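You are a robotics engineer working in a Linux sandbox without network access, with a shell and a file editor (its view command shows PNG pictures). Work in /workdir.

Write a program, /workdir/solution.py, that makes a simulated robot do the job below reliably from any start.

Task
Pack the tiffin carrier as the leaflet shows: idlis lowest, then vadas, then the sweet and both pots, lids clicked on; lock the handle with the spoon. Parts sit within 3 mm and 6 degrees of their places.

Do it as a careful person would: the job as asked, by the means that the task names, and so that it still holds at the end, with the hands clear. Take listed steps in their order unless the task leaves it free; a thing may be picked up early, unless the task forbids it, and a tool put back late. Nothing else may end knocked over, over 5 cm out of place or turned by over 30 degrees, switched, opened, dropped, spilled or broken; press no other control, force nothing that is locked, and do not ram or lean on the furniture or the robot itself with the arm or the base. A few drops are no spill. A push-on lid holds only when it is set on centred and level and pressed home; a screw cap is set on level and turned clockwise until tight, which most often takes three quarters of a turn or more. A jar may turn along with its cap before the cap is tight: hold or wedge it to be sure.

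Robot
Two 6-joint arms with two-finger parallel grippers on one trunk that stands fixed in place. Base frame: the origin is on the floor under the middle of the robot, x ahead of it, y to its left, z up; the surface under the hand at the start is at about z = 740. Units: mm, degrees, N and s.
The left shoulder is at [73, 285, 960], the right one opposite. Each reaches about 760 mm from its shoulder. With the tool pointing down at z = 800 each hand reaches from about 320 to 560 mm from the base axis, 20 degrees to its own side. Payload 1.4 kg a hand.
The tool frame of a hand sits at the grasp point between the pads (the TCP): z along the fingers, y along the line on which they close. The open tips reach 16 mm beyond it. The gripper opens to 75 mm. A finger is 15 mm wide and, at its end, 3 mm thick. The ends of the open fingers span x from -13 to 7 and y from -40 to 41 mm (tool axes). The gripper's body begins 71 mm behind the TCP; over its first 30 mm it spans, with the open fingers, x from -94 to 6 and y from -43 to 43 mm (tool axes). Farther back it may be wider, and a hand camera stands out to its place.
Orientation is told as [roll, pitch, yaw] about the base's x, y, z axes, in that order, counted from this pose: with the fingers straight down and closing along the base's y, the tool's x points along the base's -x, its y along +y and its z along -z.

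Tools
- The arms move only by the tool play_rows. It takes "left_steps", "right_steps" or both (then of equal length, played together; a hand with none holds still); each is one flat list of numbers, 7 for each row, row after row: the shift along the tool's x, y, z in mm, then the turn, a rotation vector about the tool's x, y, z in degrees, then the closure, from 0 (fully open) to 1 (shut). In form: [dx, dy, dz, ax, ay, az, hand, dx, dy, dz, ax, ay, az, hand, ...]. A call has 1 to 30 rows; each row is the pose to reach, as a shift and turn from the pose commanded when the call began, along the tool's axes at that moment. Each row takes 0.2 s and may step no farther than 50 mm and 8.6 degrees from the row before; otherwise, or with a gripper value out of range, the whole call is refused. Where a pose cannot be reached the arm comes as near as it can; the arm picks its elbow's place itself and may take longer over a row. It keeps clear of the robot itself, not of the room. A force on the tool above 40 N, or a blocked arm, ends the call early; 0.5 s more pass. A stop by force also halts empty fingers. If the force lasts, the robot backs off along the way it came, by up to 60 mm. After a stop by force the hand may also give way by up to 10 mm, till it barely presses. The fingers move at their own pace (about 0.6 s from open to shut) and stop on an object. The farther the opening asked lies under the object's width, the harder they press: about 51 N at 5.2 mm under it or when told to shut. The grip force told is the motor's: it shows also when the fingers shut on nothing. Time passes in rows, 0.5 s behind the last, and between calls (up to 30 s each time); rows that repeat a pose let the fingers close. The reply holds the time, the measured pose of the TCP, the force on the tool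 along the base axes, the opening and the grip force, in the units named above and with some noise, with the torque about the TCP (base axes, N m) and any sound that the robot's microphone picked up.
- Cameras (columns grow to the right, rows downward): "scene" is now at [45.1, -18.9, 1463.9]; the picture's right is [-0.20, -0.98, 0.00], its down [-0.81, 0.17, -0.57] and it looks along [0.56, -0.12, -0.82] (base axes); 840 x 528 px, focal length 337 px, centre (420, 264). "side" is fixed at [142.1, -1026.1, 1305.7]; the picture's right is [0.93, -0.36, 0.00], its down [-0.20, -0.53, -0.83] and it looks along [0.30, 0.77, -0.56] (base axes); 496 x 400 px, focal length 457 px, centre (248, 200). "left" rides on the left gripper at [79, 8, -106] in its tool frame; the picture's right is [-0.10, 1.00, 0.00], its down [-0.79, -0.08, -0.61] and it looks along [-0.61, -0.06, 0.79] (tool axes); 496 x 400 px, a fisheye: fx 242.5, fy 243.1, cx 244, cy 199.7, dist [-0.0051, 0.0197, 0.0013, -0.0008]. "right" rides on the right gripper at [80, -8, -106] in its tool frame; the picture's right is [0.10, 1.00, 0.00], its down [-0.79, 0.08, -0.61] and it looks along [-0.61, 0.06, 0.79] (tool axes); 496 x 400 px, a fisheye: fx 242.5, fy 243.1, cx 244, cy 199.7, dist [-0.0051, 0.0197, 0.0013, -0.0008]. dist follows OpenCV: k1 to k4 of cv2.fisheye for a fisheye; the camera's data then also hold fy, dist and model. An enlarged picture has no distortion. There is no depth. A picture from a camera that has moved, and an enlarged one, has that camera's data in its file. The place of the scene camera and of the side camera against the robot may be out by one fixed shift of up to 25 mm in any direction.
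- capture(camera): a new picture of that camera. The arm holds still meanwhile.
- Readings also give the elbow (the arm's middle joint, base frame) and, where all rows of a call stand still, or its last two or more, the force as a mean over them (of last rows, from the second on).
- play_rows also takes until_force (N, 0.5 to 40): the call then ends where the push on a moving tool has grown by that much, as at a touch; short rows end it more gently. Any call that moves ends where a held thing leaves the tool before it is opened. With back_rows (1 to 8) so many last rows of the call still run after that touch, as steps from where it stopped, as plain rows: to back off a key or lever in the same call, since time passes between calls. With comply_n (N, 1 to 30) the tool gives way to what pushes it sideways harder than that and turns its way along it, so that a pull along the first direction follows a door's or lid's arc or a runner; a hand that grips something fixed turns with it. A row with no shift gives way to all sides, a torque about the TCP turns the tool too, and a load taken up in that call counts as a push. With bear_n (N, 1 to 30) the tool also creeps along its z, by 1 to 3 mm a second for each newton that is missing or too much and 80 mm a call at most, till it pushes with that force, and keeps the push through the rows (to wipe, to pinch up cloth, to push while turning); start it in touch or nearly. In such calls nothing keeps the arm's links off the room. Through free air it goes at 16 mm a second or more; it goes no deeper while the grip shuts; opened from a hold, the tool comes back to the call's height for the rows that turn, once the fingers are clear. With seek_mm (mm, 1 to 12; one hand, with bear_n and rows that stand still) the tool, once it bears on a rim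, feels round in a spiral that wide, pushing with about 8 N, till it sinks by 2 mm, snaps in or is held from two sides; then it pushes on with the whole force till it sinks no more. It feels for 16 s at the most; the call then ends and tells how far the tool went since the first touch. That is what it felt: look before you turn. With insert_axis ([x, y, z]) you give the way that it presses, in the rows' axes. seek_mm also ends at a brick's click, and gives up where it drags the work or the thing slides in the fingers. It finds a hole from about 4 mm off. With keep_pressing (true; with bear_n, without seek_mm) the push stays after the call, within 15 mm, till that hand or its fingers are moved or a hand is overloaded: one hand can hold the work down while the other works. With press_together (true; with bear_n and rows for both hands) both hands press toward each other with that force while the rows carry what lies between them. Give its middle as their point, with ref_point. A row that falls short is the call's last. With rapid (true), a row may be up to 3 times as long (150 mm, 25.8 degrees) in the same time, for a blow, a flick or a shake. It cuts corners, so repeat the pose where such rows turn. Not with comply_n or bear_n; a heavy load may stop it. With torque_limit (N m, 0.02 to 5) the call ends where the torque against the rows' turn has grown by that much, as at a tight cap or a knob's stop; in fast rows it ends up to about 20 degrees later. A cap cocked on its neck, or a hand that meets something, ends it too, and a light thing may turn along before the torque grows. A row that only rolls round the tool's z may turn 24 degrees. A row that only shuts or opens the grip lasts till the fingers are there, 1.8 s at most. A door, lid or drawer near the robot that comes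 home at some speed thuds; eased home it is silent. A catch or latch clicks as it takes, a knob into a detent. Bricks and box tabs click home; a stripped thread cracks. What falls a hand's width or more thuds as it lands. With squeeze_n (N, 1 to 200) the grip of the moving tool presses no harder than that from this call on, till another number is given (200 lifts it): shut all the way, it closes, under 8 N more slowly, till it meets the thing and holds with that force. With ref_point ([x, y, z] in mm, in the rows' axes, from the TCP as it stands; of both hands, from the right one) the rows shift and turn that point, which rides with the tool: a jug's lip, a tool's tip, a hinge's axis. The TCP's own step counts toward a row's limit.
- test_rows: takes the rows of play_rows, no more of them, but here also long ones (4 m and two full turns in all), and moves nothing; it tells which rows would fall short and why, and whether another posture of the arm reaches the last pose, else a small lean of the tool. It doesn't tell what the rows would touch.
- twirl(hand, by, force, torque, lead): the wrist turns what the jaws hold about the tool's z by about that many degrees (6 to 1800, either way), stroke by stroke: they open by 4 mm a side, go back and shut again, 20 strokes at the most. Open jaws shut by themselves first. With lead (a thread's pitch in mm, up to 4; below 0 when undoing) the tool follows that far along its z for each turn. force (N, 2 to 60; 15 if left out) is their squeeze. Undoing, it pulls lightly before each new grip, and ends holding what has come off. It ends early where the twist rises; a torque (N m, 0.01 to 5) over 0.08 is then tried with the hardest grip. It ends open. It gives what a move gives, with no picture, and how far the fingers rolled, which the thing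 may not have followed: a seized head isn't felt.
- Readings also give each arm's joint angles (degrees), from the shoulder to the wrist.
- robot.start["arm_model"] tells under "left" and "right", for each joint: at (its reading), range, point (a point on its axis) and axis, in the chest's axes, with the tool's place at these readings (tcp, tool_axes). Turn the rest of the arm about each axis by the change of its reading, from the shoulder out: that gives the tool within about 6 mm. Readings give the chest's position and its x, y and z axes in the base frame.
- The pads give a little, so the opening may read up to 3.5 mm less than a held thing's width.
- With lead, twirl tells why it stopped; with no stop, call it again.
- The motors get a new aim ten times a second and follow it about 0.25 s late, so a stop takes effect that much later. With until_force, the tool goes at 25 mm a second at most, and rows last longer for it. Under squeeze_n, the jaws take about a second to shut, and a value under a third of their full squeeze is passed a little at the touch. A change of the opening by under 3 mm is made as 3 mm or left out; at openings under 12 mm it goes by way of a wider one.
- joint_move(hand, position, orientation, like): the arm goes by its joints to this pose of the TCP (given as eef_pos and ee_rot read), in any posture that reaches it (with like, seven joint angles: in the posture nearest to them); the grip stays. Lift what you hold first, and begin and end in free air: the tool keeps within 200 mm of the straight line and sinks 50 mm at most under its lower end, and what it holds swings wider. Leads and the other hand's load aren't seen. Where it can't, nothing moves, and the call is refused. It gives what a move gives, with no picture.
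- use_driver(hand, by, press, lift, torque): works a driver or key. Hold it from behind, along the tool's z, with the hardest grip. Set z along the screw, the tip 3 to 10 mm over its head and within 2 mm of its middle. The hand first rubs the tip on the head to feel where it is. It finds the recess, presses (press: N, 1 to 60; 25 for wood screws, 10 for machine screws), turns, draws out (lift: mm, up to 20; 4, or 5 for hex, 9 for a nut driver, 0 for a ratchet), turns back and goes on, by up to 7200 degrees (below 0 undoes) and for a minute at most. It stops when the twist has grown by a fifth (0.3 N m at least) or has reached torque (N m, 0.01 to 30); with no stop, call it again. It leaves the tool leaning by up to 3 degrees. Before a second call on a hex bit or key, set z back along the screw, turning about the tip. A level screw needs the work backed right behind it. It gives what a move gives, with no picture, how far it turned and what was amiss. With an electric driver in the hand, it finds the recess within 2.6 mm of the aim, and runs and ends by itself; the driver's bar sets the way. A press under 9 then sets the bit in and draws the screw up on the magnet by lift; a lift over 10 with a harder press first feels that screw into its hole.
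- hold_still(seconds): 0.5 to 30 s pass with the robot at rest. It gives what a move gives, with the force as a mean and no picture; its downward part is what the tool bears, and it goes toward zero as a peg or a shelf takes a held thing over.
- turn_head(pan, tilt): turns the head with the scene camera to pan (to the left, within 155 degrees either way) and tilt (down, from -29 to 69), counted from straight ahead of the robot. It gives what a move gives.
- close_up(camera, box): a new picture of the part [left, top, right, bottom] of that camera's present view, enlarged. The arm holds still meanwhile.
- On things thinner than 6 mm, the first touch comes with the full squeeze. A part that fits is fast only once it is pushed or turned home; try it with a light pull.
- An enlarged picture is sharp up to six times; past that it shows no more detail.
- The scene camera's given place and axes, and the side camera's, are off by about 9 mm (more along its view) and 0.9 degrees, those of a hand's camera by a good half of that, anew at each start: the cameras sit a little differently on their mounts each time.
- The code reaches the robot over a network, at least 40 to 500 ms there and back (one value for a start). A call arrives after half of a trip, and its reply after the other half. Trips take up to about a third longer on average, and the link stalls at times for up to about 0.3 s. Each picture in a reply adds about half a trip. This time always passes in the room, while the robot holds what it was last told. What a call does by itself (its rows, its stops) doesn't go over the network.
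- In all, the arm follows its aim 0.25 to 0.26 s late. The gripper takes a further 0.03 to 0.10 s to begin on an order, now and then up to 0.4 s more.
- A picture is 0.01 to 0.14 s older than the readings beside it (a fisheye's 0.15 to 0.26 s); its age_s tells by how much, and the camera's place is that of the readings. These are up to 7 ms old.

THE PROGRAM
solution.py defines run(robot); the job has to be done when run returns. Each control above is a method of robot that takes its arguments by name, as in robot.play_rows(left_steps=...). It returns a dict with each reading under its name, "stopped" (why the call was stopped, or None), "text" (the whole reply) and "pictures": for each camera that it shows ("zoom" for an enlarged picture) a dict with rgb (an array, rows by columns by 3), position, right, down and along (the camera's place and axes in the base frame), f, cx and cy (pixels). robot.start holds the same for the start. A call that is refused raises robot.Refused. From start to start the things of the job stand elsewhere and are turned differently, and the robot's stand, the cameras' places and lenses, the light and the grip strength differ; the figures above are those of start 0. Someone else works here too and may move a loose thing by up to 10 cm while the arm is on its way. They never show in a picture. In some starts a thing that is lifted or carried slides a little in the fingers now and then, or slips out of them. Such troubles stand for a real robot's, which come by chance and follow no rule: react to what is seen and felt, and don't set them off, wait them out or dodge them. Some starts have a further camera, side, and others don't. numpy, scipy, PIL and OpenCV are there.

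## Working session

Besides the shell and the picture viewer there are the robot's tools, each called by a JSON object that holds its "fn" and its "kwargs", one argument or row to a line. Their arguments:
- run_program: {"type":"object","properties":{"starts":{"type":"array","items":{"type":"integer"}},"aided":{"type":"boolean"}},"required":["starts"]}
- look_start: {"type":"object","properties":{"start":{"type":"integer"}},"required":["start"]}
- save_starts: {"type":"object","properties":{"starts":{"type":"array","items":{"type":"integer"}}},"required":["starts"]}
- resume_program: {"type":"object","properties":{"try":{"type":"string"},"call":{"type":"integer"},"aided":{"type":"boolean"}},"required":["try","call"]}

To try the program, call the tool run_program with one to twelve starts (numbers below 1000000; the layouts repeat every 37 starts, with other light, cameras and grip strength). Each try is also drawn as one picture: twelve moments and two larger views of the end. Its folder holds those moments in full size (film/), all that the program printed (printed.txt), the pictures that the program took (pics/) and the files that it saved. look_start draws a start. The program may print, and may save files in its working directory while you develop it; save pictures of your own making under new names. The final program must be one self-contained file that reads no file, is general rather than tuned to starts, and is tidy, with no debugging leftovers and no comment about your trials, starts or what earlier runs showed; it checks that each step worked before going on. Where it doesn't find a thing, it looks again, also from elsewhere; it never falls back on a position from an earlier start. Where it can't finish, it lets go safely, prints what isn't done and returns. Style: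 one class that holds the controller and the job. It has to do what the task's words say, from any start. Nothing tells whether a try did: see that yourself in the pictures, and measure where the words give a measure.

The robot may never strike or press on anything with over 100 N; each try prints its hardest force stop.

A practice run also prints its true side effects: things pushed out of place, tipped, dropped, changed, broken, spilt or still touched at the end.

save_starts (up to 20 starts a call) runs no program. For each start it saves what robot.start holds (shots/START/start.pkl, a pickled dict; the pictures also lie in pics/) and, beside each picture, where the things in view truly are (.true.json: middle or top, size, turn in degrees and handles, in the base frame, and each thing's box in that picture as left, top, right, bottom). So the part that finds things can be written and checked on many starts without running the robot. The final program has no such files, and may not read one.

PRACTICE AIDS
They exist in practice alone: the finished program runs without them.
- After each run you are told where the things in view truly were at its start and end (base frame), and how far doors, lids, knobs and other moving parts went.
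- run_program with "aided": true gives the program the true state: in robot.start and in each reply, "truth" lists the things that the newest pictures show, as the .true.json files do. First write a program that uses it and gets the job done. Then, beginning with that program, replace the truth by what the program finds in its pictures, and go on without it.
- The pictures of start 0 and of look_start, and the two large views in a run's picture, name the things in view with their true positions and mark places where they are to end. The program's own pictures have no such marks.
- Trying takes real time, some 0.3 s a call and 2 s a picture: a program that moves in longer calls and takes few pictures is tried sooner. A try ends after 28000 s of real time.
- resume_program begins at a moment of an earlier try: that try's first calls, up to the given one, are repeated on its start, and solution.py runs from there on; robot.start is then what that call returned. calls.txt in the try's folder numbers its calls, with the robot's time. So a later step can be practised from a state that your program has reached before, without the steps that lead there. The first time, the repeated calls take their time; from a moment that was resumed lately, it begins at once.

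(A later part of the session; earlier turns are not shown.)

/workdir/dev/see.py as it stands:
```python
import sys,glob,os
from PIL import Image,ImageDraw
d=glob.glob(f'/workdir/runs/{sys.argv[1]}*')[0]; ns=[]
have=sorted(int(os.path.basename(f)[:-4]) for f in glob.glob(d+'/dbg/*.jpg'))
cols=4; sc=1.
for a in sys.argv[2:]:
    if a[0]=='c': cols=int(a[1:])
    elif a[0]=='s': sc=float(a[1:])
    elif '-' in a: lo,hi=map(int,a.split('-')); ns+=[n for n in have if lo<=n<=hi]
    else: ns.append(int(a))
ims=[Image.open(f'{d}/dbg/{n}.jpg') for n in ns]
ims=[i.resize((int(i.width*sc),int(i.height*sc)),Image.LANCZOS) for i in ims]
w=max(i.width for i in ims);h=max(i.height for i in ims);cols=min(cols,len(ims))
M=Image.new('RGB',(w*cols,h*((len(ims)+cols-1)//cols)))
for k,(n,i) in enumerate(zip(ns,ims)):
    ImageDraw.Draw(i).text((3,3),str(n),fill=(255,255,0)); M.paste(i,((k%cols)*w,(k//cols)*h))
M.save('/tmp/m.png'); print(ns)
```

{"fn": "run_program", "kwargs": {
  "starts": [1,12,18,9],
  "aided": true
}}

```text
start 1: the program ran to its end; ended at 470 s after 200 calls; force stops 3, the hardest at 40 N; side effects: tiffin tin0 is still touched; picture: runs/027_start1/film.png
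truly, at the start (base frame, mm): tiffin frame middle [556.0, -135.0, 833.0], turned -173.0 degrees; tiffin tin middle [645.0, 53.0, 766.0], turned -177.0 degrees; tiffin tin middle [667.0, -326.0, 766.0], turned -141.0 degrees; tiffin tin middle [635.0, 285.0, 766.0], turned -23.0 degrees; idli middle [475.0, 275.0, 755.0], turned -91.0 degrees; vada middle [397.0, 276.0, 754.0], turned -91.0 degrees; idli middle [474.0, 197.0, 755.0], turned -91.0 degrees; vada middle [396.0, 198.0, 754.0], turned -91.0 degrees; idli middle [472.0, 119.0, 755.0], turned -91.0 degrees; vada middle [394.0, 120.0, 754.0], turned -91.0 degrees; chutney pot middle [354.0, -136.0, 755.0], turned 155.0 degrees; chutney pot middle [513.0, -445.0, 755.0], turned -68.0 degrees; laddoo sweet middle [432.0, -196.0, 758.0], turned 21.0 degrees; tiffin lid middle [751.0, -512.0, 752.0], turned -8.0 degrees; carrying handle middle [507.0, -587.0, 765.0], turned 36.0 degrees; tiffin spoon middle [403.0, -490.0, 754.0], turned -92.0 degrees
truly, at the end (base frame, mm): tiffin frame middle [463.0, -63.0, 833.0], turned -132.0 degrees; tiffin tin middle [601.0, -62.0, 766.0], turned -159.0 degrees; tiffin tin middle [667.0, -326.0, 766.0], turned -141.0 degrees; tiffin tin middle [635.0, 285.0, 766.0], turned -23.0 degrees; idli middle [475.0, 275.0, 755.0], turned -91.0 degrees; vada middle [397.0, 276.0, 754.0], turned -91.0 degrees; idli middle [474.0, 197.0, 755.0], turned -91.0 degrees; vada middle [396.0, 198.0, 754.0], turned -91.0 degrees; idli middle [472.0, 119.0, 755.0], turned -91.0 degrees; vada middle [394.0, 120.0, 754.0], turned -91.0 degrees; chutney pot middle [354.0, -136.0, 755.0], turned 155.0 degrees; chutney pot middle [513.0, -445.0, 755.0], turned -68.0 degrees; laddoo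 sweet middle [432.0, -196.0, 758.0], turned 21.0 degrees; tiffin lid middle [699.0, -480.0, 752.0], turned -10.0 degrees; carrying handle middle [507.0, -587.0, 765.0], turned 36.0 degrees; tiffin spoon middle [403.0, -490.0, 754.0], turned -92.0 degrees
FAILED AssertionError()

start 12: the program ran to its end; ended at 896 s after 388 calls; force stops 0; side effects: none; picture: runs/027_start12/film.png
truly, at the start (base frame, mm): tiffin frame middle [665.0, -193.0, 833.0], turned 173.0 degrees; tiffin tin middle [644.0, -20.0, 766.0], turned -102.0 degrees; tiffin tin middle [583.0, -383.0, 766.0], turned -6.0 degrees; tiffin tin middle [715.0, 167.0, 766.0], turned -169.0 degrees; idli middle [502.0, 174.0, 755.0], turned -91.0 degrees; vada middle [424.0, 175.0, 754.0], turned -91.0 degrees; idli middle [501.0, 96.0, 755.0], turned -91.0 degrees; vada middle [423.0, 97.0, 754.0], turned -91.0 degrees; idli middle [500.0, 18.0, 755.0], turned -91.0 degrees; vada middle [422.0, 19.0, 754.0], turned -91.0 degrees; chutney pot middle [501.0, -268.0, 755.0], turned 113.0 degrees; chutney pot middle [422.0, -326.0, 755.0], turned 86.0 degrees; laddoo sweet middle [461.0, -175.0, 758.0], turned -34.0 degrees; tiffin lid middle [718.0, -614.0, 752.0], turned 145.0 degrees; carrying handle middle [450.0, -547.0, 765.0], turned 98.0 degrees; tiffin spoon middle [331.0, -585.0, 754.0], turned -95.0 degrees
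truly, at the end (base frame, mm): tiffin frame middle [400.0, -131.0, 833.0], turned -128.0 degrees; tiffin tin middle [401.0, -131.0, 770.0], turned -128.0 degrees; tiffin tin middle [583.0, -383.0, 766.0], turned -6.0 degrees; tiffin tin middle [656.0, 179.0, 766.0], turned -169.0 degrees; idli middle [502.0, 174.0, 755.0], turned -91.0 degrees; vada middle [424.0, 175.0, 754.0], turned -91.0 degrees; idli middle [501.0, 96.0, 755.0], turned -91.0 degrees; vada middle [375.0, -145.0, 760.0], turned -112.0 degrees; idli middle [500.0, 18.0, 755.0], turned -91.0 degrees; vada middle [405.0, -102.0, 760.0], turned 12.0 degrees; chutney pot middle [501.0, -268.0, 755.0], turned 113.0 degrees; chutney pot middle [422.0, -326.0, 755.0], turned 86.0 degrees; laddoo sweet middle [522.0, -180.0, 758.0], turned -44.0 degrees; tiffin lid middle [667.0, -590.0, 752.0], turned 143.0 degrees; carrying handle middle [450.0, -547.0, 765.0], turned 98.0 degrees; tiffin spoon middle [331.0, -585.0, 754.0], turned -95.0 degrees

start 18: the program ran to its end; ended at 572 s after 221 calls; force stops 0; side effects: none; picture: runs/027_start18/film.png
truly, at the start (base frame, mm): tiffin frame middle [678.0, -123.0, 833.0], turned 158.0 degrees; tiffin tin middle [408.0, -165.0, 766.0], turned 172.0 degrees; tiffin tin middle [631.0, -327.0, 766.0], turned 15.0 degrees; tiffin tin middle [776.0, 227.0, 766.0], turned 137.0 degrees; idli middle [506.0, 266.0, 755.0], turned -98.0 degrees; vada middle [429.0, 276.0, 754.0], turned -98.0 degrees; idli middle [496.0, 188.0, 755.0], turned -98.0 degrees; vada middle [418.0, 199.0, 754.0], turned -98.0 degrees; idli middle [485.0, 111.0, 755.0], turned -98.0 degrees; vada middle [408.0, 122.0, 754.0], turned -98.0 degrees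; chutney pot middle [390.0, -322.0, 755.0], turned -49.0 degrees; chutney pot middle [573.0, -463.0, 755.0], turned -7.0 degrees; laddoo sweet middle [701.0, 46.0, 758.0], turned 108.0 degrees; tiffin lid middle [703.0, -512.0, 752.0], turned -22.0 degrees; carrying handle middle [511.0, -486.0, 765.0], turned -89.0 degrees; tiffin spoon middle [437.0, -519.0, 754.0], turned -91.0 degrees
truly, at the end (base frame, mm): tiffin frame middle [396.0, -127.0, 833.0], turned 51.0 degrees; tiffin tin middle [396.0, -128.0, 770.0], turned -129.0 degrees; tiffin tin middle [631.0, -327.0, 766.0], turned 15.0 degrees; tiffin tin middle [718.0, 232.0, 766.0], turned 134.0 degrees; idli middle [506.0, 266.0, 755.0], turned -98.0 degrees; vada middle [429.0, 276.0, 754.0], turned -98.0 degrees; idli middle [496.0, 188.0, 755.0], turned -98.0 degrees; vada middle [418.0, 199.0, 754.0], turned -98.0 degrees; idli middle [409.0, -121.0, 761.0], turned -74.0 degrees; vada middle [408.0, 122.0, 754.0], turned -98.0 degrees; chutney pot middle [390.0, -322.0, 755.0], turned -49.0 degrees; chutney pot middle [573.0, -463.0, 755.0], turned -7.0 degrees; laddoo sweet middle [678.0, 57.0, 758.0], turned 108.0 degrees; tiffin lid middle [703.0, -512.0, 752.0], turned -22.0 degrees; carrying handle middle [511.0, -486.0, 765.0], turned -89.0 degrees; tiffin spoon middle [437.0, -519.0, 754.0], turned -91.0 degrees
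FAILED Trouble('the idli does not lie in the tin as it should')

start 9: the program ran to its end; ended at 874 s after 326 calls; force stops 0; side effects: none; picture: runs/027_start9/film.png
truly, at the start (base frame, mm): tiffin frame middle [683.0, -65.0, 833.0], turned 179.0 degrees; tiffin tin middle [714.0, 91.0, 766.0], turned 92.0 degrees; tiffin tin middle [636.0, -293.0, 766.0], turned -164.0 degrees; tiffin tin middle [758.0, 275.0, 766.0], turned 97.0 degrees; idli middle [505.0, 308.0, 755.0], turned -91.0 degrees; vada middle [427.0, 310.0, 754.0], turned -91.0 degrees; idli middle [504.0, 230.0, 755.0], turned -91.0 degrees; vada middle [426.0, 232.0, 754.0], turned -91.0 degrees; idli middle [503.0, 152.0, 755.0], turned -91.0 degrees; vada middle [425.0, 154.0, 754.0], turned -91.0 degrees; chutney pot middle [503.0, 32.0, 755.0], turned -162.0 degrees; chutney pot middle [427.0, -87.0, 755.0], turned 58.0 degrees; laddoo sweet middle [600.0, 128.0, 758.0], turned -125.0 degrees; tiffin lid middle [646.0, -551.0, 752.0], turned -46.0 degrees; carrying handle middle [476.0, -301.0, 765.0], turned 71.0 degrees; tiffin spoon middle [471.0, -497.0, 754.0], turned -86.0 degrees
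truly, at the end (base frame, mm): tiffin frame middle [391.0, -115.0, 833.0], turned -128.0 degrees; tiffin tin middle [714.0, 91.0, 766.0], turned 92.0 degrees; tiffin tin middle [391.0, -115.0, 770.0], turned -128.0 degrees; tiffin tin middle [696.0, 277.0, 766.0], turned 96.0 degrees; idli middle [505.0, 308.0, 755.0], turned -91.0 degrees; vada middle [427.0, 310.0, 754.0], turned -91.0 degrees; idli middle [504.0, 230.0, 755.0], turned -91.0 degrees; vada middle [367.0, -129.0, 760.0], turned -135.0 degrees; idli middle [503.0, 152.0, 755.0], turned -91.0 degrees; vada middle [396.0, -86.0, 760.0], turned -173.0 degrees; chutney pot middle [481.0, 46.0, 755.0], turned -162.0 degrees; chutney pot middle [385.0, 20.0, 755.0], turned 68.0 degrees; laddoo sweet middle [576.0, 143.0, 758.0], turned -120.0 degrees; tiffin lid middle [646.0, -551.0, 752.0], turned -46.0 degrees; carrying handle middle [476.0, -301.0, 765.0], turned 71.0 degrees; tiffin spoon middle [471.0, -497.0, 754.0], turned -86.0 degrees
```

```bash
cd /workdir; for s in 1 12 18 9; do echo "== $s"; grep -E "PULLTEST|NOTE (pull|touch|drag|off)|TROUBLE|STOPPED|TRUE|TEXT" runs/027_start$s/log.txt | cut -c1-190 | sed 's/^ *//; s/NOTE //'; done
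```

```text
== 1
PULLTEST lid [752.0 -510.8 740.0] 723 ([751.0, -512.0, 752.0], 0)
#59 pull lid right 80 -15.00 140.00 0.64
#65 pull touch [6.02 -1.98 0.68] [-1.4, 0.9, 1.2]
#66 pulled [-54.40 35.02 1.62] [3.7, -1.0, 0.0]
PULLTEST moved [-58.8 34.2 0.1] 657 ([699.0, -480.0, 752.0], 0)
PULLTEST cap [412.3 -40.1 740.4] 438 None
#68 pull cap right 35 0.00 140.00 0.00
#75 pull touch [5.85 5.07 -1.87] [0.3, -0.5, 2.7]
#76 pulled [-12.56 -8.96 -2.00] [0.6, 0.8, 0.9]
PULLTEST moved [-14.0 -12.1 0.0] 419 None
#157 STOPPED play_rows: stopped in row 10 (right hand): the arm was blocked (hand on something outside); the commanded pose is now the measured one
#158 STOPPED play_rows: stopped in row 7 (right hand): the force on the tool passed its limit at 40 N (the readings are from after the stop); the commanded pose is now the measured one
#159 STOPPED play_rows: stopped in row 13 (right hand): the force on the tool passed its limit at 40 N (the readings are from after the stop); the commanded pose is now the measured one
#163 STOPPED play_rows: stopped in row 6 (right hand): the force on the tool passed its limit at 40 N (the readings are from after the stop); the commanded pose is now the measured one
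#164 STOPPED play_rows: stopped in row 6 (right hand): the arm was blocked (hand on something outside); the commanded pose is now the measured one
TROUBLE something is in the way of the fingers at the tin @ attempt/stack_tin/fetch/take/take/grasp
TRUE in frame: frame[0.0 0.0 93.0]y0t0
TROUBLE something is in the way of the fingers at the tin @ attempt/stack_tin/fetch/take/take/grasp
== 12
PULLTEST lid [717.5 -614.6 740.0] 729 ([718.0, -614.0, 752.0], 0)
#57 pull lid right 80 0.00 140.00 0.64
#63 pull touch [4.25 -2.18 -0.81] [-1.0, 0.9, -0.1]
#64 pulled [-61.62 29.38 -0.08] [1.7, -0.6, 1.3]
PULLTEST moved [-56.9 24.9 0.0] 667 ([667.0, -590.0, 752.0], 0)
PULLTEST tin [716.0 166.7 740.1] 669 ([715.0, 167.0, 766.0], 0)
#66 pull tin left 80 0.00 140.00 0.00
#74 pull touch [1.31 -0.16 5.29] [-0.7, -0.2, 0.5]
#75 pulled [-67.52 13.46 9.29] [2.4, -0.4, 0.9]
PULLTEST moved [-61.0 12.8 0.1] 607 ([656.0, 179.0, 766.0], 0)
#106 STOPPED play_rows: stopped in row 2 (right hand): the held thing left the tool; the commanded pose is now the measured one
#106 TEXT stopped in row 2 (right hand): the held thing left the tool; the commanded pose is now the measured one
#195 STOPPED play_rows: stopped in row 2 (left hand): the held thing left the tool; the commanded pose is now the measured one
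#195 TEXT stopped in row 2 (left hand): the held thing left the tool; the commanded pose is now the measured one
#231 touch left 7.58 [303.00 18.00 12.50]
#238 touched [-0.19 0.25 2.98] [-1.3, -0.6, 3.6]
#239 dragged [-8.51 17.85 0.00] [-6.22 12.74 -0.00] 3.86 [1.8, -1.7, 2.1]
#240 dragged [-8.51 17.85 0.00] [-2.77 9.97 -0.00] 3.89 [2.1, -3.4, 2.0]
#241 dragged [-8.51 17.85 0.00] [-0.80 5.58 -0.00] 3.38 [-1.0, -0.3, 2.2]
#242 dragged [-8.51 17.85 0.00] [-0.01 3.60 -0.00] 3.41 [0.2, -1.0, 3.1]
#243 dragged [-8.51 17.85 0.00] [0.98 0.91 -0.00] 3.36 [0.7, -1.5, 2.3]
#247 drag error [1.14 1.57 0.00]
#247 off [2.47 1.37 -0.00]
TRUE in frame: frame[-0.0 0.0 93.0]y0t0 tin[-1.4 0.2 30.0]y0t0 vada[-24.5 -14.1 20.0]y-38t0
#247 touch left 7.91 [309.00 16.00 14.00]
#254 touched [0.51 -0.12 2.93] [-0.1, -1.3, 3.0]
#255 dragged [2.84 0.88 0.00] [1.75 -0.32 0.00] 2.57 [-1.5, 0.7, 2.8]
#256 dragged [2.84 0.88 0.00] [0.18 0.79 -0.00] 3.17 [-0.7, 0.1, 1.8]
#257 dragged [2.84 0.88 0.00] [-0.12 0.99 -0.00] 3.37 [-0.7, -1.3, 2.2]
#258 dragged [2.84 0.88 0.00] [-0.03 1.09 -0.00] 2.97 [0.5, -1.3, 2.8]
#259 dragged [2.84 0.88 0.00] [-0.14 0.89 0.00] 2.77 [-0.4, -0.7, 3.8]
#263 drag error [2.13 -0.02 -0.00]
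#263 off [2.74 0.64 -0.00]
TRUE in frame: frame[-0.0 0.0 93.0]y0t0 tin[-1.4 0.2 30.0]y0t0 vada[-25.0 -11.9 20.0]y-38t0
#263 touch left 9.32 [312.00 16.00 12.50]
#269 touched [-0.08 0.53 2.79] [-0.1, 0.6, 2.5]
#270 dragged [-3.00 2.03 0.00] [-2.62 2.35 -0.00] 2.95 [0.3, -1.2, 2.7]
#271 dragged [-3.00 2.03 0.00] [-1.76 2.76 -0.00] 3.12 [-0.9, 1.4, 2.2]
#272 dragged [-3.00 2.03 0.00] [-1.97 2.48 -0.00] 3.29 [1.6, -1.1, 2.6]
#273 dragged [-3.00 2.03 0.00] [-1.59 2.49 -0.00] 3.45 [2.0, -1.9, 2.6]
#274 dragged [-3.00 2.03 0.00] [-1.21 2.11 -0.00] 3.63 [2.2, -2.1, 1.9]
#278 drag error [-1.48 0.38 -0.00]
#278 off [-0.59 2.64 -0.00]
TRUE in frame: frame[-0.0 0.0 93.0]y0t0 tin[-1.4 0.2 30.0]y0t0 vada[-24.4 -12.7 20.0]y-38t0
#278 touch left 8.36 [306.00 16.00 14.00]
#285 touched [0.23 -0.91 2.90] [-1.1, -0.1, 4.3]
#286 dragged [-0.54 3.51 0.00] [-1.14 2.54 -0.00] 3.38 [0.5, -0.8, 3.5]
#287 dragged [-0.54 3.51 0.00] [-0.85 2.54 -0.00] 3.24 [0.8, -1.0, 3.9]
#288 dragged [-0.54 3.51 0.00] [-1.26 2.05 -0.00] 3.41 [0.1, -1.8, 2.5]
#289 dragged [-0.54 3.51 0.00] [-1.37 1.96 -0.00] 3.19 [0.7, -1.3, 3.4]
#290 dragged [-0.54 3.51 0.00] [-1.37 1.67 -0.00] 3.46 [0.5, -1.8, 2.8]
#294 drag error [1.70 0.49 0.00]
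#294 off [2.15 2.60 -0.00]
TRUE in frame: frame[-0.0 0.0 93.0]y0t0 tin[-1.4 0.2 30.0]y0t0 vada[-25.8 -12.5 20.0]y-38t0
#302 STOPPED play_rows: stopped in row 2 (left hand): the held thing left the tool; the commanded pose is now the measured one
#302 TEXT stopped in row 2 (left hand): the held thing left the tool; the commanded pose is now the measured one
#324 touch left 7.08 [339.00 18.00 -11.00]
#331 touched [0.21 -0.41 3.16] [-0.8, -0.2, 3.7]
#332 dragged [-30.00 9.84 0.00] [-11.18 6.68 -0.00] 3.52 [2.3, 0.5, 2.7]
#333 dragged [-30.00 9.84 0.00] [-8.32 5.15 -0.00] 3.81 [1.0, -1.3, 2.1]
#334 dragged [-30.00 9.84 0.00] [-5.57 3.10 -0.00] 3.21 [1.1, -1.4, 1.2]
#335 dragged [-30.00 9.84 0.00] [-2.11 -0.13 -0.00] 3.74 [2.2, -1.0, 2.3]
#336 dragged [-30.00 9.84 0.00] [0.15 -0.86 -0.00] 3.53 [1.3, -2.6, 1.6]
#340 drag error [-1.14 2.49 -0.01]
#340 off [-1.72 1.83 -0.00]
TRUE in frame: frame[-0.0 0.0 93.0]y0t0 tin[-0.8 -0.6 30.0]y-1t0 vada[23.3 -13.5 20.0]y16t0 vada[-26.7 -14.5 20.0]y-40t0
#340 touch left 9.12 [330.00 16.00 -12.50]
#347 touched [0.27 -0.54 4.43] [0.0, 0.2, 5.6]
#348 dragged [-0.17 -2.07 0.00] [0.24 -1.68 0.00] 4.40 [-1.0, 0.6, 3.3]
#349 dragged [-0.17 -2.07 0.00] [-0.34 -0.59 0.00] 4.35 [-0.1, 1.1, 3.9]
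#350 dragged [-0.17 -2.07 0.00] [-0.53 0.51 -0.00] 4.50 [-0.6, 1.8, 3.1]
#351 dragged [-0.17 -2.07 0.00] [-0.63 0.51 -0.00] 4.60 [-0.1, 1.1, 2.0]
#352 dragged [-0.17 -2.07 0.00] [-0.73 0.91 -0.00] 4.89 [1.8, -1.7, 4.7]
#356 drag error [-0.21 0.35 -0.01]
#356 off [0.04 1.49 -0.00]
TRUE in frame: frame[-0.0 0.0 93.0]y0t0 tin[-0.8 -0.6 30.0]y0t0 vada[25.0 -10.9 20.0]y16t0 vada[-25.9 -13.9 20.0]y-40t0
#356 touch left 8.73 [333.00 16.00 -12.50]
#364 touched [-0.39 -0.83 2.93] [0.8, -1.1, 4.4]
#365 dragged [-1.57 5.21 0.00] [-2.17 4.35 0.00] 2.87 [0.5, -0.3, 4.2]
#366 dragged [-1.57 5.21 0.00] [-2.07 4.18 -0.00] 3.10 [0.5, -0.6, 3.8]
#367 dragged [-1.57 5.21 0.00] [-2.07 3.90 -0.00] 3.06 [1.2, -1.3, 3.9]
#368 dragged [-1.57 5.21 0.00] [-1.97 3.42 -0.00] 3.22 [1.4, -1.0, 2.6]
#369 dragged [-1.57 5.21 0.00] [-1.17 1.83 -0.00] 3.11 [1.1, -1.0, 2.0]
#373 drag error [2.69 1.26 -0.00]
#373 off [3.39 3.32 -0.00]
TRUE in frame: frame[-0.0 0.0 93.0]y0t0 tin[-0.6 0.8 30.0]y0t0 vada[25.6 -11.7 20.0]y16t0 vada[-25.9 -13.9 20.0]y-40t0
#373 touch left 10 [330.00 18.00 -14.00]
#379 touched [0.72 -0.21 3.06] [-0.5, 0.3, 4.6]
#380 dragged [-2.32 2.42 0.00] [-1.34 2.95 -0.00] 3.39 [1.4, -1.2, 4.0]
#381 dragged [-2.32 2.42 0.00] [-2.24 2.48 -0.00] 3.17 [0.7, -0.1, 4.6]
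#382 dragged [-2.32 2.42 0.00] [-2.14 2.30 -0.00] 3.13 [0.6, -0.9, 4.1]
#383 dragged [-2.32 2.42 0.00] [-1.16 2.63 -0.00] 3.46 [1.5, -1.7, 3.8]
#384 dragged [-2.32 2.42 0.00] [-1.46 2.05 -0.00] 3.35 [0.5, -0.7, 4.0]
#388 drag error [0.32 1.18 -0.00]
#388 off [1.01 3.60 -0.00]
TRUE in frame: frame[-0.0 0.0 93.0]y0t0 tin[-0.6 0.8 30.0]y0t0 vada[26.4 -11.1 20.0]y16t0 vada[-25.9 -13.9 20.0]y-40t0
== 18
PULLTEST tin [789.6 219.1 740.1] 734 ([776.0, 227.0, 766.0], 0)
#56 pull tin left 80 0.00 136.00 0.69
#64 pull touch [0.21 0.14 5.42] [-1.2, 0.5, 0.5]
#65 pulled [-72.36 8.21 8.14] [1.7, 0.2, 0.1]
PULLTEST moved [-63.5 5.5 -0.0] 670 ([718.0, 232.0, 766.0], 0)
PULLTEST laddoo [711.3 37.6 739.8] 702 ([701.0, 46.0, 758.0], 0)
#67 pull laddoo left 35 0.00 132.00 0.74
#72 pull touch [1.95 -0.69 0.82] [-0.6, -0.6, -0.1]
#73 pulled [-23.13 9.68 1.51] [1.8, -1.0, 1.8]
PULLTEST moved [-24.8 13.0 0.1] 674 ([678.0, 57.0, 758.0], 0)
#88 STOPPED play_rows: stopped in row 1 (right hand): the held thing left the tool; the commanded pose is now the measured one
#88 TEXT stopped in row 1 (right hand): the held thing left the tool; the commanded pose is now the measured one
#182 STOPPED play_rows: stopped in row 2 (left hand): the held thing left the tool; the commanded pose is now the measured one
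#182 TEXT stopped in row 2 (left hand): the held thing left the tool; the commanded pose is now the measured one
#204 touch left 6.00 [306.00 18.00 11.00]
#212 touched [0.73 -0.63 2.68] [0.0, -0.1, 1.0]
#213 dragged [-9.25 24.79 -0.00] [-3.61 8.46 0.00] 2.66 [0.5, -1.5, 3.6]
#214 dragged [-9.25 24.79 -0.00] [-0.08 2.16 0.00] 0.72 [0.8, 0.4, 0.6]
#215 dragged [-9.25 24.79 -0.00] [1.16 -1.15 0.00] -1.59 [0.2, -0.9, 1.4]
#216 dragged [-9.25 24.79 -0.00] [1.86 -1.85 0.00] -1.93 [-1.5, 3.4, 0.2]
#217 dragged [-9.25 24.79 -0.00] [0.36 -0.85 0.00] -1.34 [-0.7, 0.5, -0.1]
TROUBLE the idli does not lie in the tin as it should @ <module>/run/debug_run/extra/drag/check_tin
== 9
PULLTEST tin [773.7 274.6 740.1] 714 ([758.0, 275.0, 766.0], 0)
#59 pull tin left 80 0.00 136.00 0.00
#67 pull touch [0.53 -0.38 3.76] [-2.9, 0.3, 0.1]
#68 pulled [-70.30 2.38 9.14] [2.2, -0.2, -0.4]
PULLTEST moved [-60.5 1.6 0.1] 654 ([696.0, 277.0, 766.0], 0)
PULLTEST pot [518.3 32.4 739.2] 531 ([503.0, 32.0, 755.0], 0)
#70 pull pot left 35 0.00 140.00 0.00
#75 pull touch [4.40 -1.93 -0.66] [1.0, -0.2, 0.5]
#76 pulled [-18.29 10.23 -0.12] [0.5, -0.5, 1.6]
PULLTEST moved [-21.9 13.2 0.0] 505 ([481.0, 46.0, 755.0], 0)
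PULLTEST laddoo [615.4 127.5 739.9] 582 ([600.0, 128.0, 758.0], 0)
#78 pull laddoo left 20 -45.00 140.00 0.00
#83 pull touch [5.35 -1.97 4.01] [-0.7, 0.8, 1.0]
#84 pulled [-5.98 14.77 -6.71] [1.4, -1.7, -0.6]
PULLTEST moved [-23.5 15.3 0.0] 555 ([576.0, 143.0, 758.0], 0)
#188 touch left 6.51 [306.00 20.00 11.00]
#194 touched [1.96 -0.14 4.20] [-1.7, -0.2, 2.9]
#195 dragged [-12.25 27.34 -0.00] [-6.35 14.55 0.00] 4.00 [0.6, -1.6, 2.3]
#196 dragged [-12.25 27.34 -0.00] [-4.29 11.46 0.00] 3.87 [0.6, -1.6, 3.4]
#197 dragged [-12.25 27.34 -0.00] [-1.64 7.67 0.00] 4.10 [1.1, -0.6, 2.7]
#198 dragged [-12.25 27.34 -0.00] [0.62 4.57 0.00] 4.01 [1.1, -1.0, 2.4]
#199 dragged [-12.25 27.34 -0.00] [0.60 3.56 0.00] 3.74 [0.3, -0.6, 2.5]
#202 drag error [1.34 2.03 0.01]
#202 off [4.47 3.83 0.00]
TRUE in frame: frame[0.0 0.0 93.0]y0t0 tin[0.6 -0.8 30.0]y0t0 vada[-21.2 -12.0 20.0]y-42t0
#202 touch left 8.17 [312.00 22.00 12.50]
#208 touched [0.26 -1.19 3.37] [-0.9, 1.3, 3.6]
#209 dragged [2.22 4.01 -0.00] [0.20 2.79 0.00] 3.21 [-0.6, -0.1, 5.6]
#210 dragged [2.22 4.01 -0.00] [-0.09 2.79 -0.00] 3.42 [-0.1, -1.4, 4.8]
#211 dragged [2.22 4.01 -0.00] [-0.18 2.59 0.00] 3.32 [-0.6, 0.2, 4.6]
#212 dragged [2.22 4.01 -0.00] [-0.28 2.38 0.00] 3.30 [-0.1, -1.2, 4.9]
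#213 dragged [2.22 4.01 -0.00] [-0.59 2.08 -0.00] 3.49 [-0.6, -0.8, 3.4]
#216 drag error [2.98 0.70 0.01]
#216 off [4.21 2.48 0.00]
TRUE in frame: frame[0.0 0.0 93.0]y0t0 tin[0.0 0.0 30.0]y0t0 vada[-21.7 -9.8 20.0]y-42t0
#216 touch left 8.96 [309.00 12.00 11.00]
#221 touched [0.04 -0.55 2.91] [0.0, 0.1, 4.7]
#222 dragged [-3.44 4.41 -0.00] [-3.26 4.18 -0.00] 3.29 [0.8, -0.4, 3.9]
#223 dragged [-3.44 4.41 -0.00] [-2.77 4.23 -0.00] 3.50 [-0.6, -1.3, 3.1]
#224 dragged [-3.44 4.41 -0.00] [-2.79 3.66 -0.00] 3.50 [0.2, -2.0, 2.7]
#225 dragged [-3.44 4.41 -0.00] [-2.50 3.38 -0.00] 3.44 [1.1, -1.1, 3.8]
#226 dragged [-3.44 4.41 -0.00] [-2.73 0.99 -0.00] 3.99 [2.9, -4.2, 2.1]
#229 drag error [1.53 0.57 0.01]
#229 off [0.56 3.30 0.00]
TRUE in frame: frame[0.0 0.0 93.0]y0t0 tin[0.0 0.0 30.0]y0t0 vada[-22.6 -11.8 20.0]y-42t0
#229 touch left 8.53 [309.00 16.00 12.50]
#234 touched [-0.66 -0.69 3.63] [0.2, -1.3, 4.0]
#235 dragged [-0.28 4.84 -0.00] [-1.61 3.54 0.00] 3.24 [0.0, -0.7, 4.1]
#236 dragged [-0.28 4.84 -0.00] [-1.71 3.34 0.00] 3.28 [0.2, -0.9, 4.6]
#237 dragged [-0.28 4.84 -0.00] [-1.71 3.05 0.00] 3.20 [0.5, -0.4, 4.4]
#238 dragged [-0.28 4.84 -0.00] [-1.71 2.66 -0.00] 3.79 [0.7, -2.4, 3.8]
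#239 dragged [-0.28 4.84 -0.00] [-1.51 1.96 -0.00] 3.83 [0.5, -1.7, 2.4]
#242 drag error [2.55 1.32 0.01]
#242 off [3.10 3.74 0.00]
TRUE in frame: frame[0.0 0.0 93.0]y0t0 tin[0.0 0.0 30.0]y0t0 vada[-23.2 -11.1 20.0]y-42t0
#271 touch left 6.72 [339.00 16.00 -11.00]
#277 touched [0.02 -1.94 3.54] [1.2, 0.0, 3.4]
#278 dragged [-29.73 10.67 0.00] [-13.66 7.12 -0.00] 3.76 [1.4, -0.7, 2.5]
#279 dragged [-29.73 10.67 0.00] [-9.91 5.10 -0.00] 3.99 [0.3, -1.5, 2.0]
#280 dragged [-29.73 10.67 0.00] [-7.07 2.08 -0.00] 3.83 [1.6, -1.4, 2.1]
#281 dragged [-29.73 10.67 0.00] [-4.11 0.56 -0.00] 3.97 [0.8, -1.7, 1.9]
#282 dragged [-29.73 10.67 0.00] [-2.62 -0.14 -0.00] 3.76 [2.4, -1.8, 3.0]
#285 drag error [0.05 1.95 0.01]
#285 off [-1.71 3.90 -0.00]
TRUE in frame: frame[-0.0 0.0 93.0]y0t0 tin[0.6 -0.8 30.0]y-1t0 vada[24.8 -12.3 20.0]y-8t0 vada[-25.9 -13.9 20.0]y-45t0
#285 touch left 10 [333.00 18.00 -14.00]
#290 touched [1.50 -2.10 3.70] [0.2, 0.7, 3.4]
#291 dragged [-1.78 -0.78 0.00] [-1.17 -0.07 0.00] 3.51 [-0.8, -0.1, 4.9]
#292 dragged [-1.78 -0.78 0.00] [-1.26 0.24 -0.00] 3.76 [1.6, 0.1, 4.5]
#293 dragged [-1.78 -0.78 0.00] [-0.96 0.34 0.00] 3.59 [0.1, 0.3, 4.3]
#294 dragged [-1.78 -0.78 0.00] [-0.94 0.95 0.00] 3.25 [0.1, 0.1, 3.9]
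#295 dragged [-1.78 -0.78 0.00] [-0.94 0.95 0.00] 3.42 [1.1, -0.2, 3.4]
#298 drag error [-1.16 1.03 0.01]
#298 off [-1.01 2.36 -0.00]
TRUE in frame: frame[-0.0 0.0 93.0]y0t0 tin[-0.0 0.0 30.0]y0t0 vada[25.0 -10.9 20.0]y-8t0 vada[-25.9 -13.9 20.0]y-45t0
#298 touch left 6.91 [327.00 10.00 -11.00]
#304 touched [0.22 0.77 3.18] [-0.6, 0.8, 4.4]
#305 dragged [-2.92 4.88 0.00] [-2.51 4.85 -0.00] 3.47 [0.1, -0.6, 4.8]
#306 dragged [-2.92 4.88 0.00] [-2.58 4.49 -0.00] 3.70 [1.3, -1.3, 3.5]
#307 dragged [-2.92 4.88 0.00] [-3.35 3.31 -0.00] 3.82 [2.6, -3.9, 3.4]
#308 dragged [-2.92 4.88 0.00] [-1.77 3.74 -0.00] 3.66 [2.1, -2.3, 2.0]
#309 dragged [-2.92 4.88 0.00] [-1.42 2.54 -0.00] 3.45 [1.1, -1.2, 2.6]
#312 drag error [0.36 0.03 0.01]
#312 off [1.46 2.72 -0.00]
TRUE in frame: frame[-0.0 0.0 93.0]y0t0 tin[0.6 -0.8 30.0]y0t0 vada[24.7 -13.7 20.0]y-8t0 vada[-25.9 -13.9 20.0]y-45t0
#312 touch left 10 [324.00 20.00 -14.00]
#318 touched [1.36 -1.43 3.88] [-0.3, 0.7, 2.7]
#319 dragged [-3.08 0.54 0.00] [-2.25 1.26 0.00] 3.36 [0.2, 0.9, 3.4]
#320 dragged [-3.08 0.54 0.00] [-2.43 0.96 0.00] 3.19 [-1.1, 2.3, 3.7]
#321 dragged [-3.08 0.54 0.00] [-1.60 1.79 0.00] 3.52 [0.8, -0.2, 4.5]
#322 dragged [-3.08 0.54 0.00] [-1.59 1.69 0.00] 3.53 [1.0, -0.6, 3.5]
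#323 dragged [-3.08 0.54 0.00] [-1.47 1.71 -0.00] 3.94 [0.9, -1.5, 2.1]
#326 drag error [-1.13 2.76 0.01]
#326 off [-0.71 4.97 -0.00]
TRUE in frame: frame[-0.0 0.0 93.0]y0t0 tin[-0.0 0.0 30.0]y0t0 vada[25.8 -10.3 20.0]y-7t0 vada[-25.9 -13.9 20.0]y-45t0
```

```bash
cd /workdir; awk '/^STEP 3/,0' runs/027_start1/log.txt | cut -c1-190 | head -70; python dev/see.py 027_start1 140-175 s0.7 c5
```

```text
STEP 3 x call 113
  #113 TAKE tin0 right tilt 52 side 0 room 16/16 at [642 54 740]
      #114 gap right 26 {} -> 25.7 F 0.2
      #115 travel right to [27 690 -137 11 52 0] miss 1.0
      ~116 r tin0 ok1 sc 0.63 sh 0.92 su 3 ch [-2.5 -0.2 1.7 -0.1 0.1 -0.1] pr [2.0 2.1 2.3]
      #117 reach right 9.9>0.6 in 1 off [-0.2 0.3 0.5] lead [0.5 0.2 0.8 0.1 -0.1 -0.0] F [-1.3 -0.8 0.3]
      ~118 r tin0 ok2 sc 0.55 sh 0.85 su 1 ch [0.1 -0.4 0.3 0.0 0.0 0.0] pr [0.7 0.9 0.9]
      #119 reach right 11.7>0.7 in 1 off [-0.2 0.3 -0.9] lead [0.3 0.4 0.3 0.0 -0.1 0.1] F [-0.1 0.1 -0.2]
      #120 gap right 0 {'squeeze_n': 40.0} -> 3.8 F 32.7
  #121 taken True in hand off [0.0 -0.0 -1.7 -0.1 0.1 0.1]
      #122 travel right to [23 645 -142 12 52 0] miss 6.3
      #125 reach right 12.0>3.9 in 3 off [1.0 1.6 5.7] lead [3.7 2.6 5.7 0.7 -1.0 0.1] F [-1.4 -0.3 -1.0]
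      #127 gap right 18 {} -> 18.0 F 0.1
      ~129 r tin0 ok2 sc 0.58 sh 0.91 su 3 ch [-3.2 -0.8 0.9 -0.1 0.0 -1.5] pr [2.5 2.4 1.8]
  #129 TAKE tin0 right tilt 32 side 0 room 30/13 at [623 1 740]
      #130 gap right 26 {} -> 25.9 F 0.1
      #131 travel right to [23 619 -133 -15 32 0] miss 1.1
      ~132 r tin0 REJ2 sc 0.21 sh 0.80 su 6 ch [1.2 -2.0 -4.0 0.2 -0.5 -1.6] pr [1.9 2.1 1.9]
      #134 travel right to [-85 255 50 0 16 0] miss 1.5
      ~139 s lid0 ok1 sc 0.96 sh 1.00 su 0 ch [0.9 -0.6 0.1 -0.0 -0.0 0.0] pr [8.0 8.0 0.6]
      ~140 s frame0 ok1 sc 0.76 sh 1.00 su 0 ch [0.7 -0.7 0.2 0.0 0.0 0.3] pr [8.0 8.0 0.6]
      ~137 s tin1 ok1 sc 0.80 sh 1.00 su 0 ch [0.9 1.2 0.1 0.0 0.0 -0.1] pr [8.0 8.0 0.7]
      ~136 s tin2 ok1 sc 0.78 sh 1.00 su 0 ch [1.3 -2.1 0.1 -0.0 0.0 0.2] pr [8.0 8.0 0.5]
      ~138 s tin0 ok1 sc 0.73 sh 1.00 su 0 ch [-1.2 -0.0 -0.1 0.0 0.0 0.0] pr [8.0 8.0 0.5]
  #140 taken False
  #140 TAKE tin0 right tilt 32 side 0 room 27/13 at [625 0 740]
      #141 gap right 26 {} -> 25.9 F 0.0
      #143 travel right to [23 619 -133 -16 32 0] miss 8.5
      ~144 r tin0 REJ2 sc 0.21 sh 0.63 su 7 ch [-2.2 -6.5 -4.3 0.3 -0.4 -0.8] pr [1.8 1.9 2.0]
      #146 travel right to [-85 255 50 0 16 0] miss 0.7
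      ~151 s lid0 ok1 sc 0.96 sh 1.00 su 0 ch [0.7 -0.5 0.1 -0.0 -0.0 0.1] pr [8.0 8.0 0.6]
      ~152 s frame0 ok1 sc 0.76 sh 1.00 su 0 ch [0.6 -0.6 0.2 0.0 0.0 0.2] pr [8.0 8.0 0.5]
      ~149 s tin1 ok1 sc 0.80 sh 1.00 su 0 ch [0.8 1.0 0.1 0.0 0.0 -0.1] pr [8.0 8.0 0.6]
      ~150 s tin0 ok1 sc 0.72 sh 1.00 su 0 ch [-1.5 -0.1 -0.1 0.0 0.0 -0.0] pr [8.0 8.0 0.5]
      ~148 s tin2 ok1 sc 0.78 sh 1.00 su 0 ch [1.2 -2.1 0.0 0.0 0.0 0.2] pr [8.0 8.0 0.5]
  #152 taken False
  #152 TAKE tin0 right tilt 32 side 0 room 27/13 at [625 0 740]
      #153 gap right 26 {} -> 25.9 F 0.0
      #155 travel right to [23 619 -133 -16 32 0] miss 3.2
      ~156 r tin0 ok2 sc 0.70 sh 0.83 su 32 ch [-10.6 -7.5 10.9 -0.7 1.2 -0.1] pr [1.8 1.9 2.0]
   #157 STOPPED play_rows: stopped in row 10 (right hand): the arm was blocked (hand on something outside); the commanded pose is now the measured one
   #158 STOPPED play_rows: stopped in row 7 (right hand): the force on the tool passed its limit at 40 N (the readings are from after the stop); the commanded pose is now the measured one
   #159 STOPPED play_rows: stopped in row 13 (right hand): the force on the tool passed its limit at 40 N (the readings are from after the stop); the commanded pose is now the measured one
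      #159 reach right 22.5>68.0 in 3 off [48.5 23.0 66.1] lead [0.3 0.4 0.3 0.0 -0.1 0.1] F [1.6 0.4 -0.6]
      #160 reach right 60.5>0.9 in 1 off [0.2 -0.5 -0.8] lead [0.5 0.1 -0.2 0.2 0.2 0.0] F [-1.1 -0.5 0.9]
      ~161 r tin0 REJ2 sc 0.32 sh 0.85 su 30 ch [8.5 16.0 -7.4 0.6 -0.9 -0.1] pr [1.3 1.3 1.5]
   #163 STOPPED play_rows: stopped in row 6 (right hand): the force on the tool passed its limit at 40 N (the readings are from after the stop); the commanded pose is now the measured one
   #164 STOPPED play_rows: stopped in row 6 (right hand): the arm was blocked (hand on something outside); the commanded pose is now the measured one
      #164 reach right 12.4>30.3 in 3 off [18.0 18.4 24.3] lead [0.5 0.1 -0.2 0.2 0.2 0.0] F [-0.1 -0.4 -1.1]
   TROUBLE something is in the way of the fingers at the tin @ attempt/stack_tin/fetch/take/take/grasp
the tin for the idlis: something is in the way of the fingers at the tin
  #164 RECOVER 1
   TRUE in frame: frame[0.0 0.0 93.0]y0t0
      #167 travel right to [-85 255 50 0 16 0] miss 27.7
      ~181 s idli1 ok1 sc 0.98 sh 1.00 su 1 ch [-0.1 -0.0 0.0 0.0 0.0 0.1] pr [8.0 8.0 0.8]
      ~181 s vada1 ok1 sc 0.89 sh 1.00 su 0 ch [0.1 0.0 0.0 0.0 -0.0 0.0] pr [8.0 8.0 0.8]
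      ~184 s pot1 ok1 sc 0.84 sh 1.00 su 1 ch [-0.3 0.1 -0.0 0.0 -0.0 -0.1] pr [8.0 8.0 0.6]
      ~181 s idli0 ok1 sc 0.97 sh 1.00 su 1 ch [0.3 0.1 0.1 0.0 0.0 0.1] pr [8.0 8.0 0.8]
      ~182 s vada2 ok1 sc 0.86 sh 1.00 su 0 ch [-0.5 -0.4 0.0 0.0 -0.0 0.0] pr [8.0 8.0 0.8]
      ~183 s vada0 ok1 sc 0.89 sh 1.00 su 0 ch [-0.6 -0.4 0.0 0.0 -0.0 -0.1] pr [8.0 8.0 0.8]
      ~171 s lid0 ok1 sc 0.96 sh 1.00 su 0 ch [0.7 -0.5 0.0 -0.0 -0.0 0.0] pr [8.0 8.0 0.5]
      ~178 s spoon0 ok1 sc 0.97 sh 1.00 su 0 ch [-0.4 -0.4 0.0 0.0 0.0 -0.0] pr [8.0 8.0 0.8]
      ~172 s frame0 ok1 sc 0.76 sh 1.00 su 1 ch [0.7 -0.7 0.2 0.0 0.0 0.2] pr [8.0 8.0 0.5]
      ~170 s tin1 ok1 sc 0.79 sh 1.00 su 0 ch [0.7 0.8 0.1 0.0 0.0 -0.1] pr [8.0 8.0 0.5]
      ~184 s laddoo0 ok1 sc 0.75 sh 1.00 su 0 ch [1.0 -0.3 -0.0 -0.0 -0.0 0.0] pr [8.0 8.0 0.5]
      ~182 s idli2 ok1 sc 0.97 sh 1.00 su 1 ch [0.8 0.6 0.1 0.0 0.0 -0.0] pr [8.0 8.0 0.8]
      ~185 s pot0 ok1 sc 0.84 sh 1.00 su 1 ch [-1.2 1.3 -0.0 -0.0 -0.0 0.1] pr [8.0 8.0 0.5]
      ~174 s handle0 ok1 sc 0.96 sh 1.00 su 0 ch [0.2 -1.1 0.1 -0.0 0.0 0.0] pr [8.0 8.0 0.6]
      ~169 s tin2 ok1 sc 0.79 sh 1.00 su 0 ch [1.2 -1.7 0.0 -0.0 0.0 0.2] pr [8.0 8.0 0.5]
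      ~186 s cap1 ok1 sc 0.89 sh 1.00 su 1 ch [1.6 -1.0 0.0 -0.0 -0.0 -0.1] pr [8.0 8.0 0.5]
[143, 154, 157, 159, 163, 165, 168, 171, 174]
```

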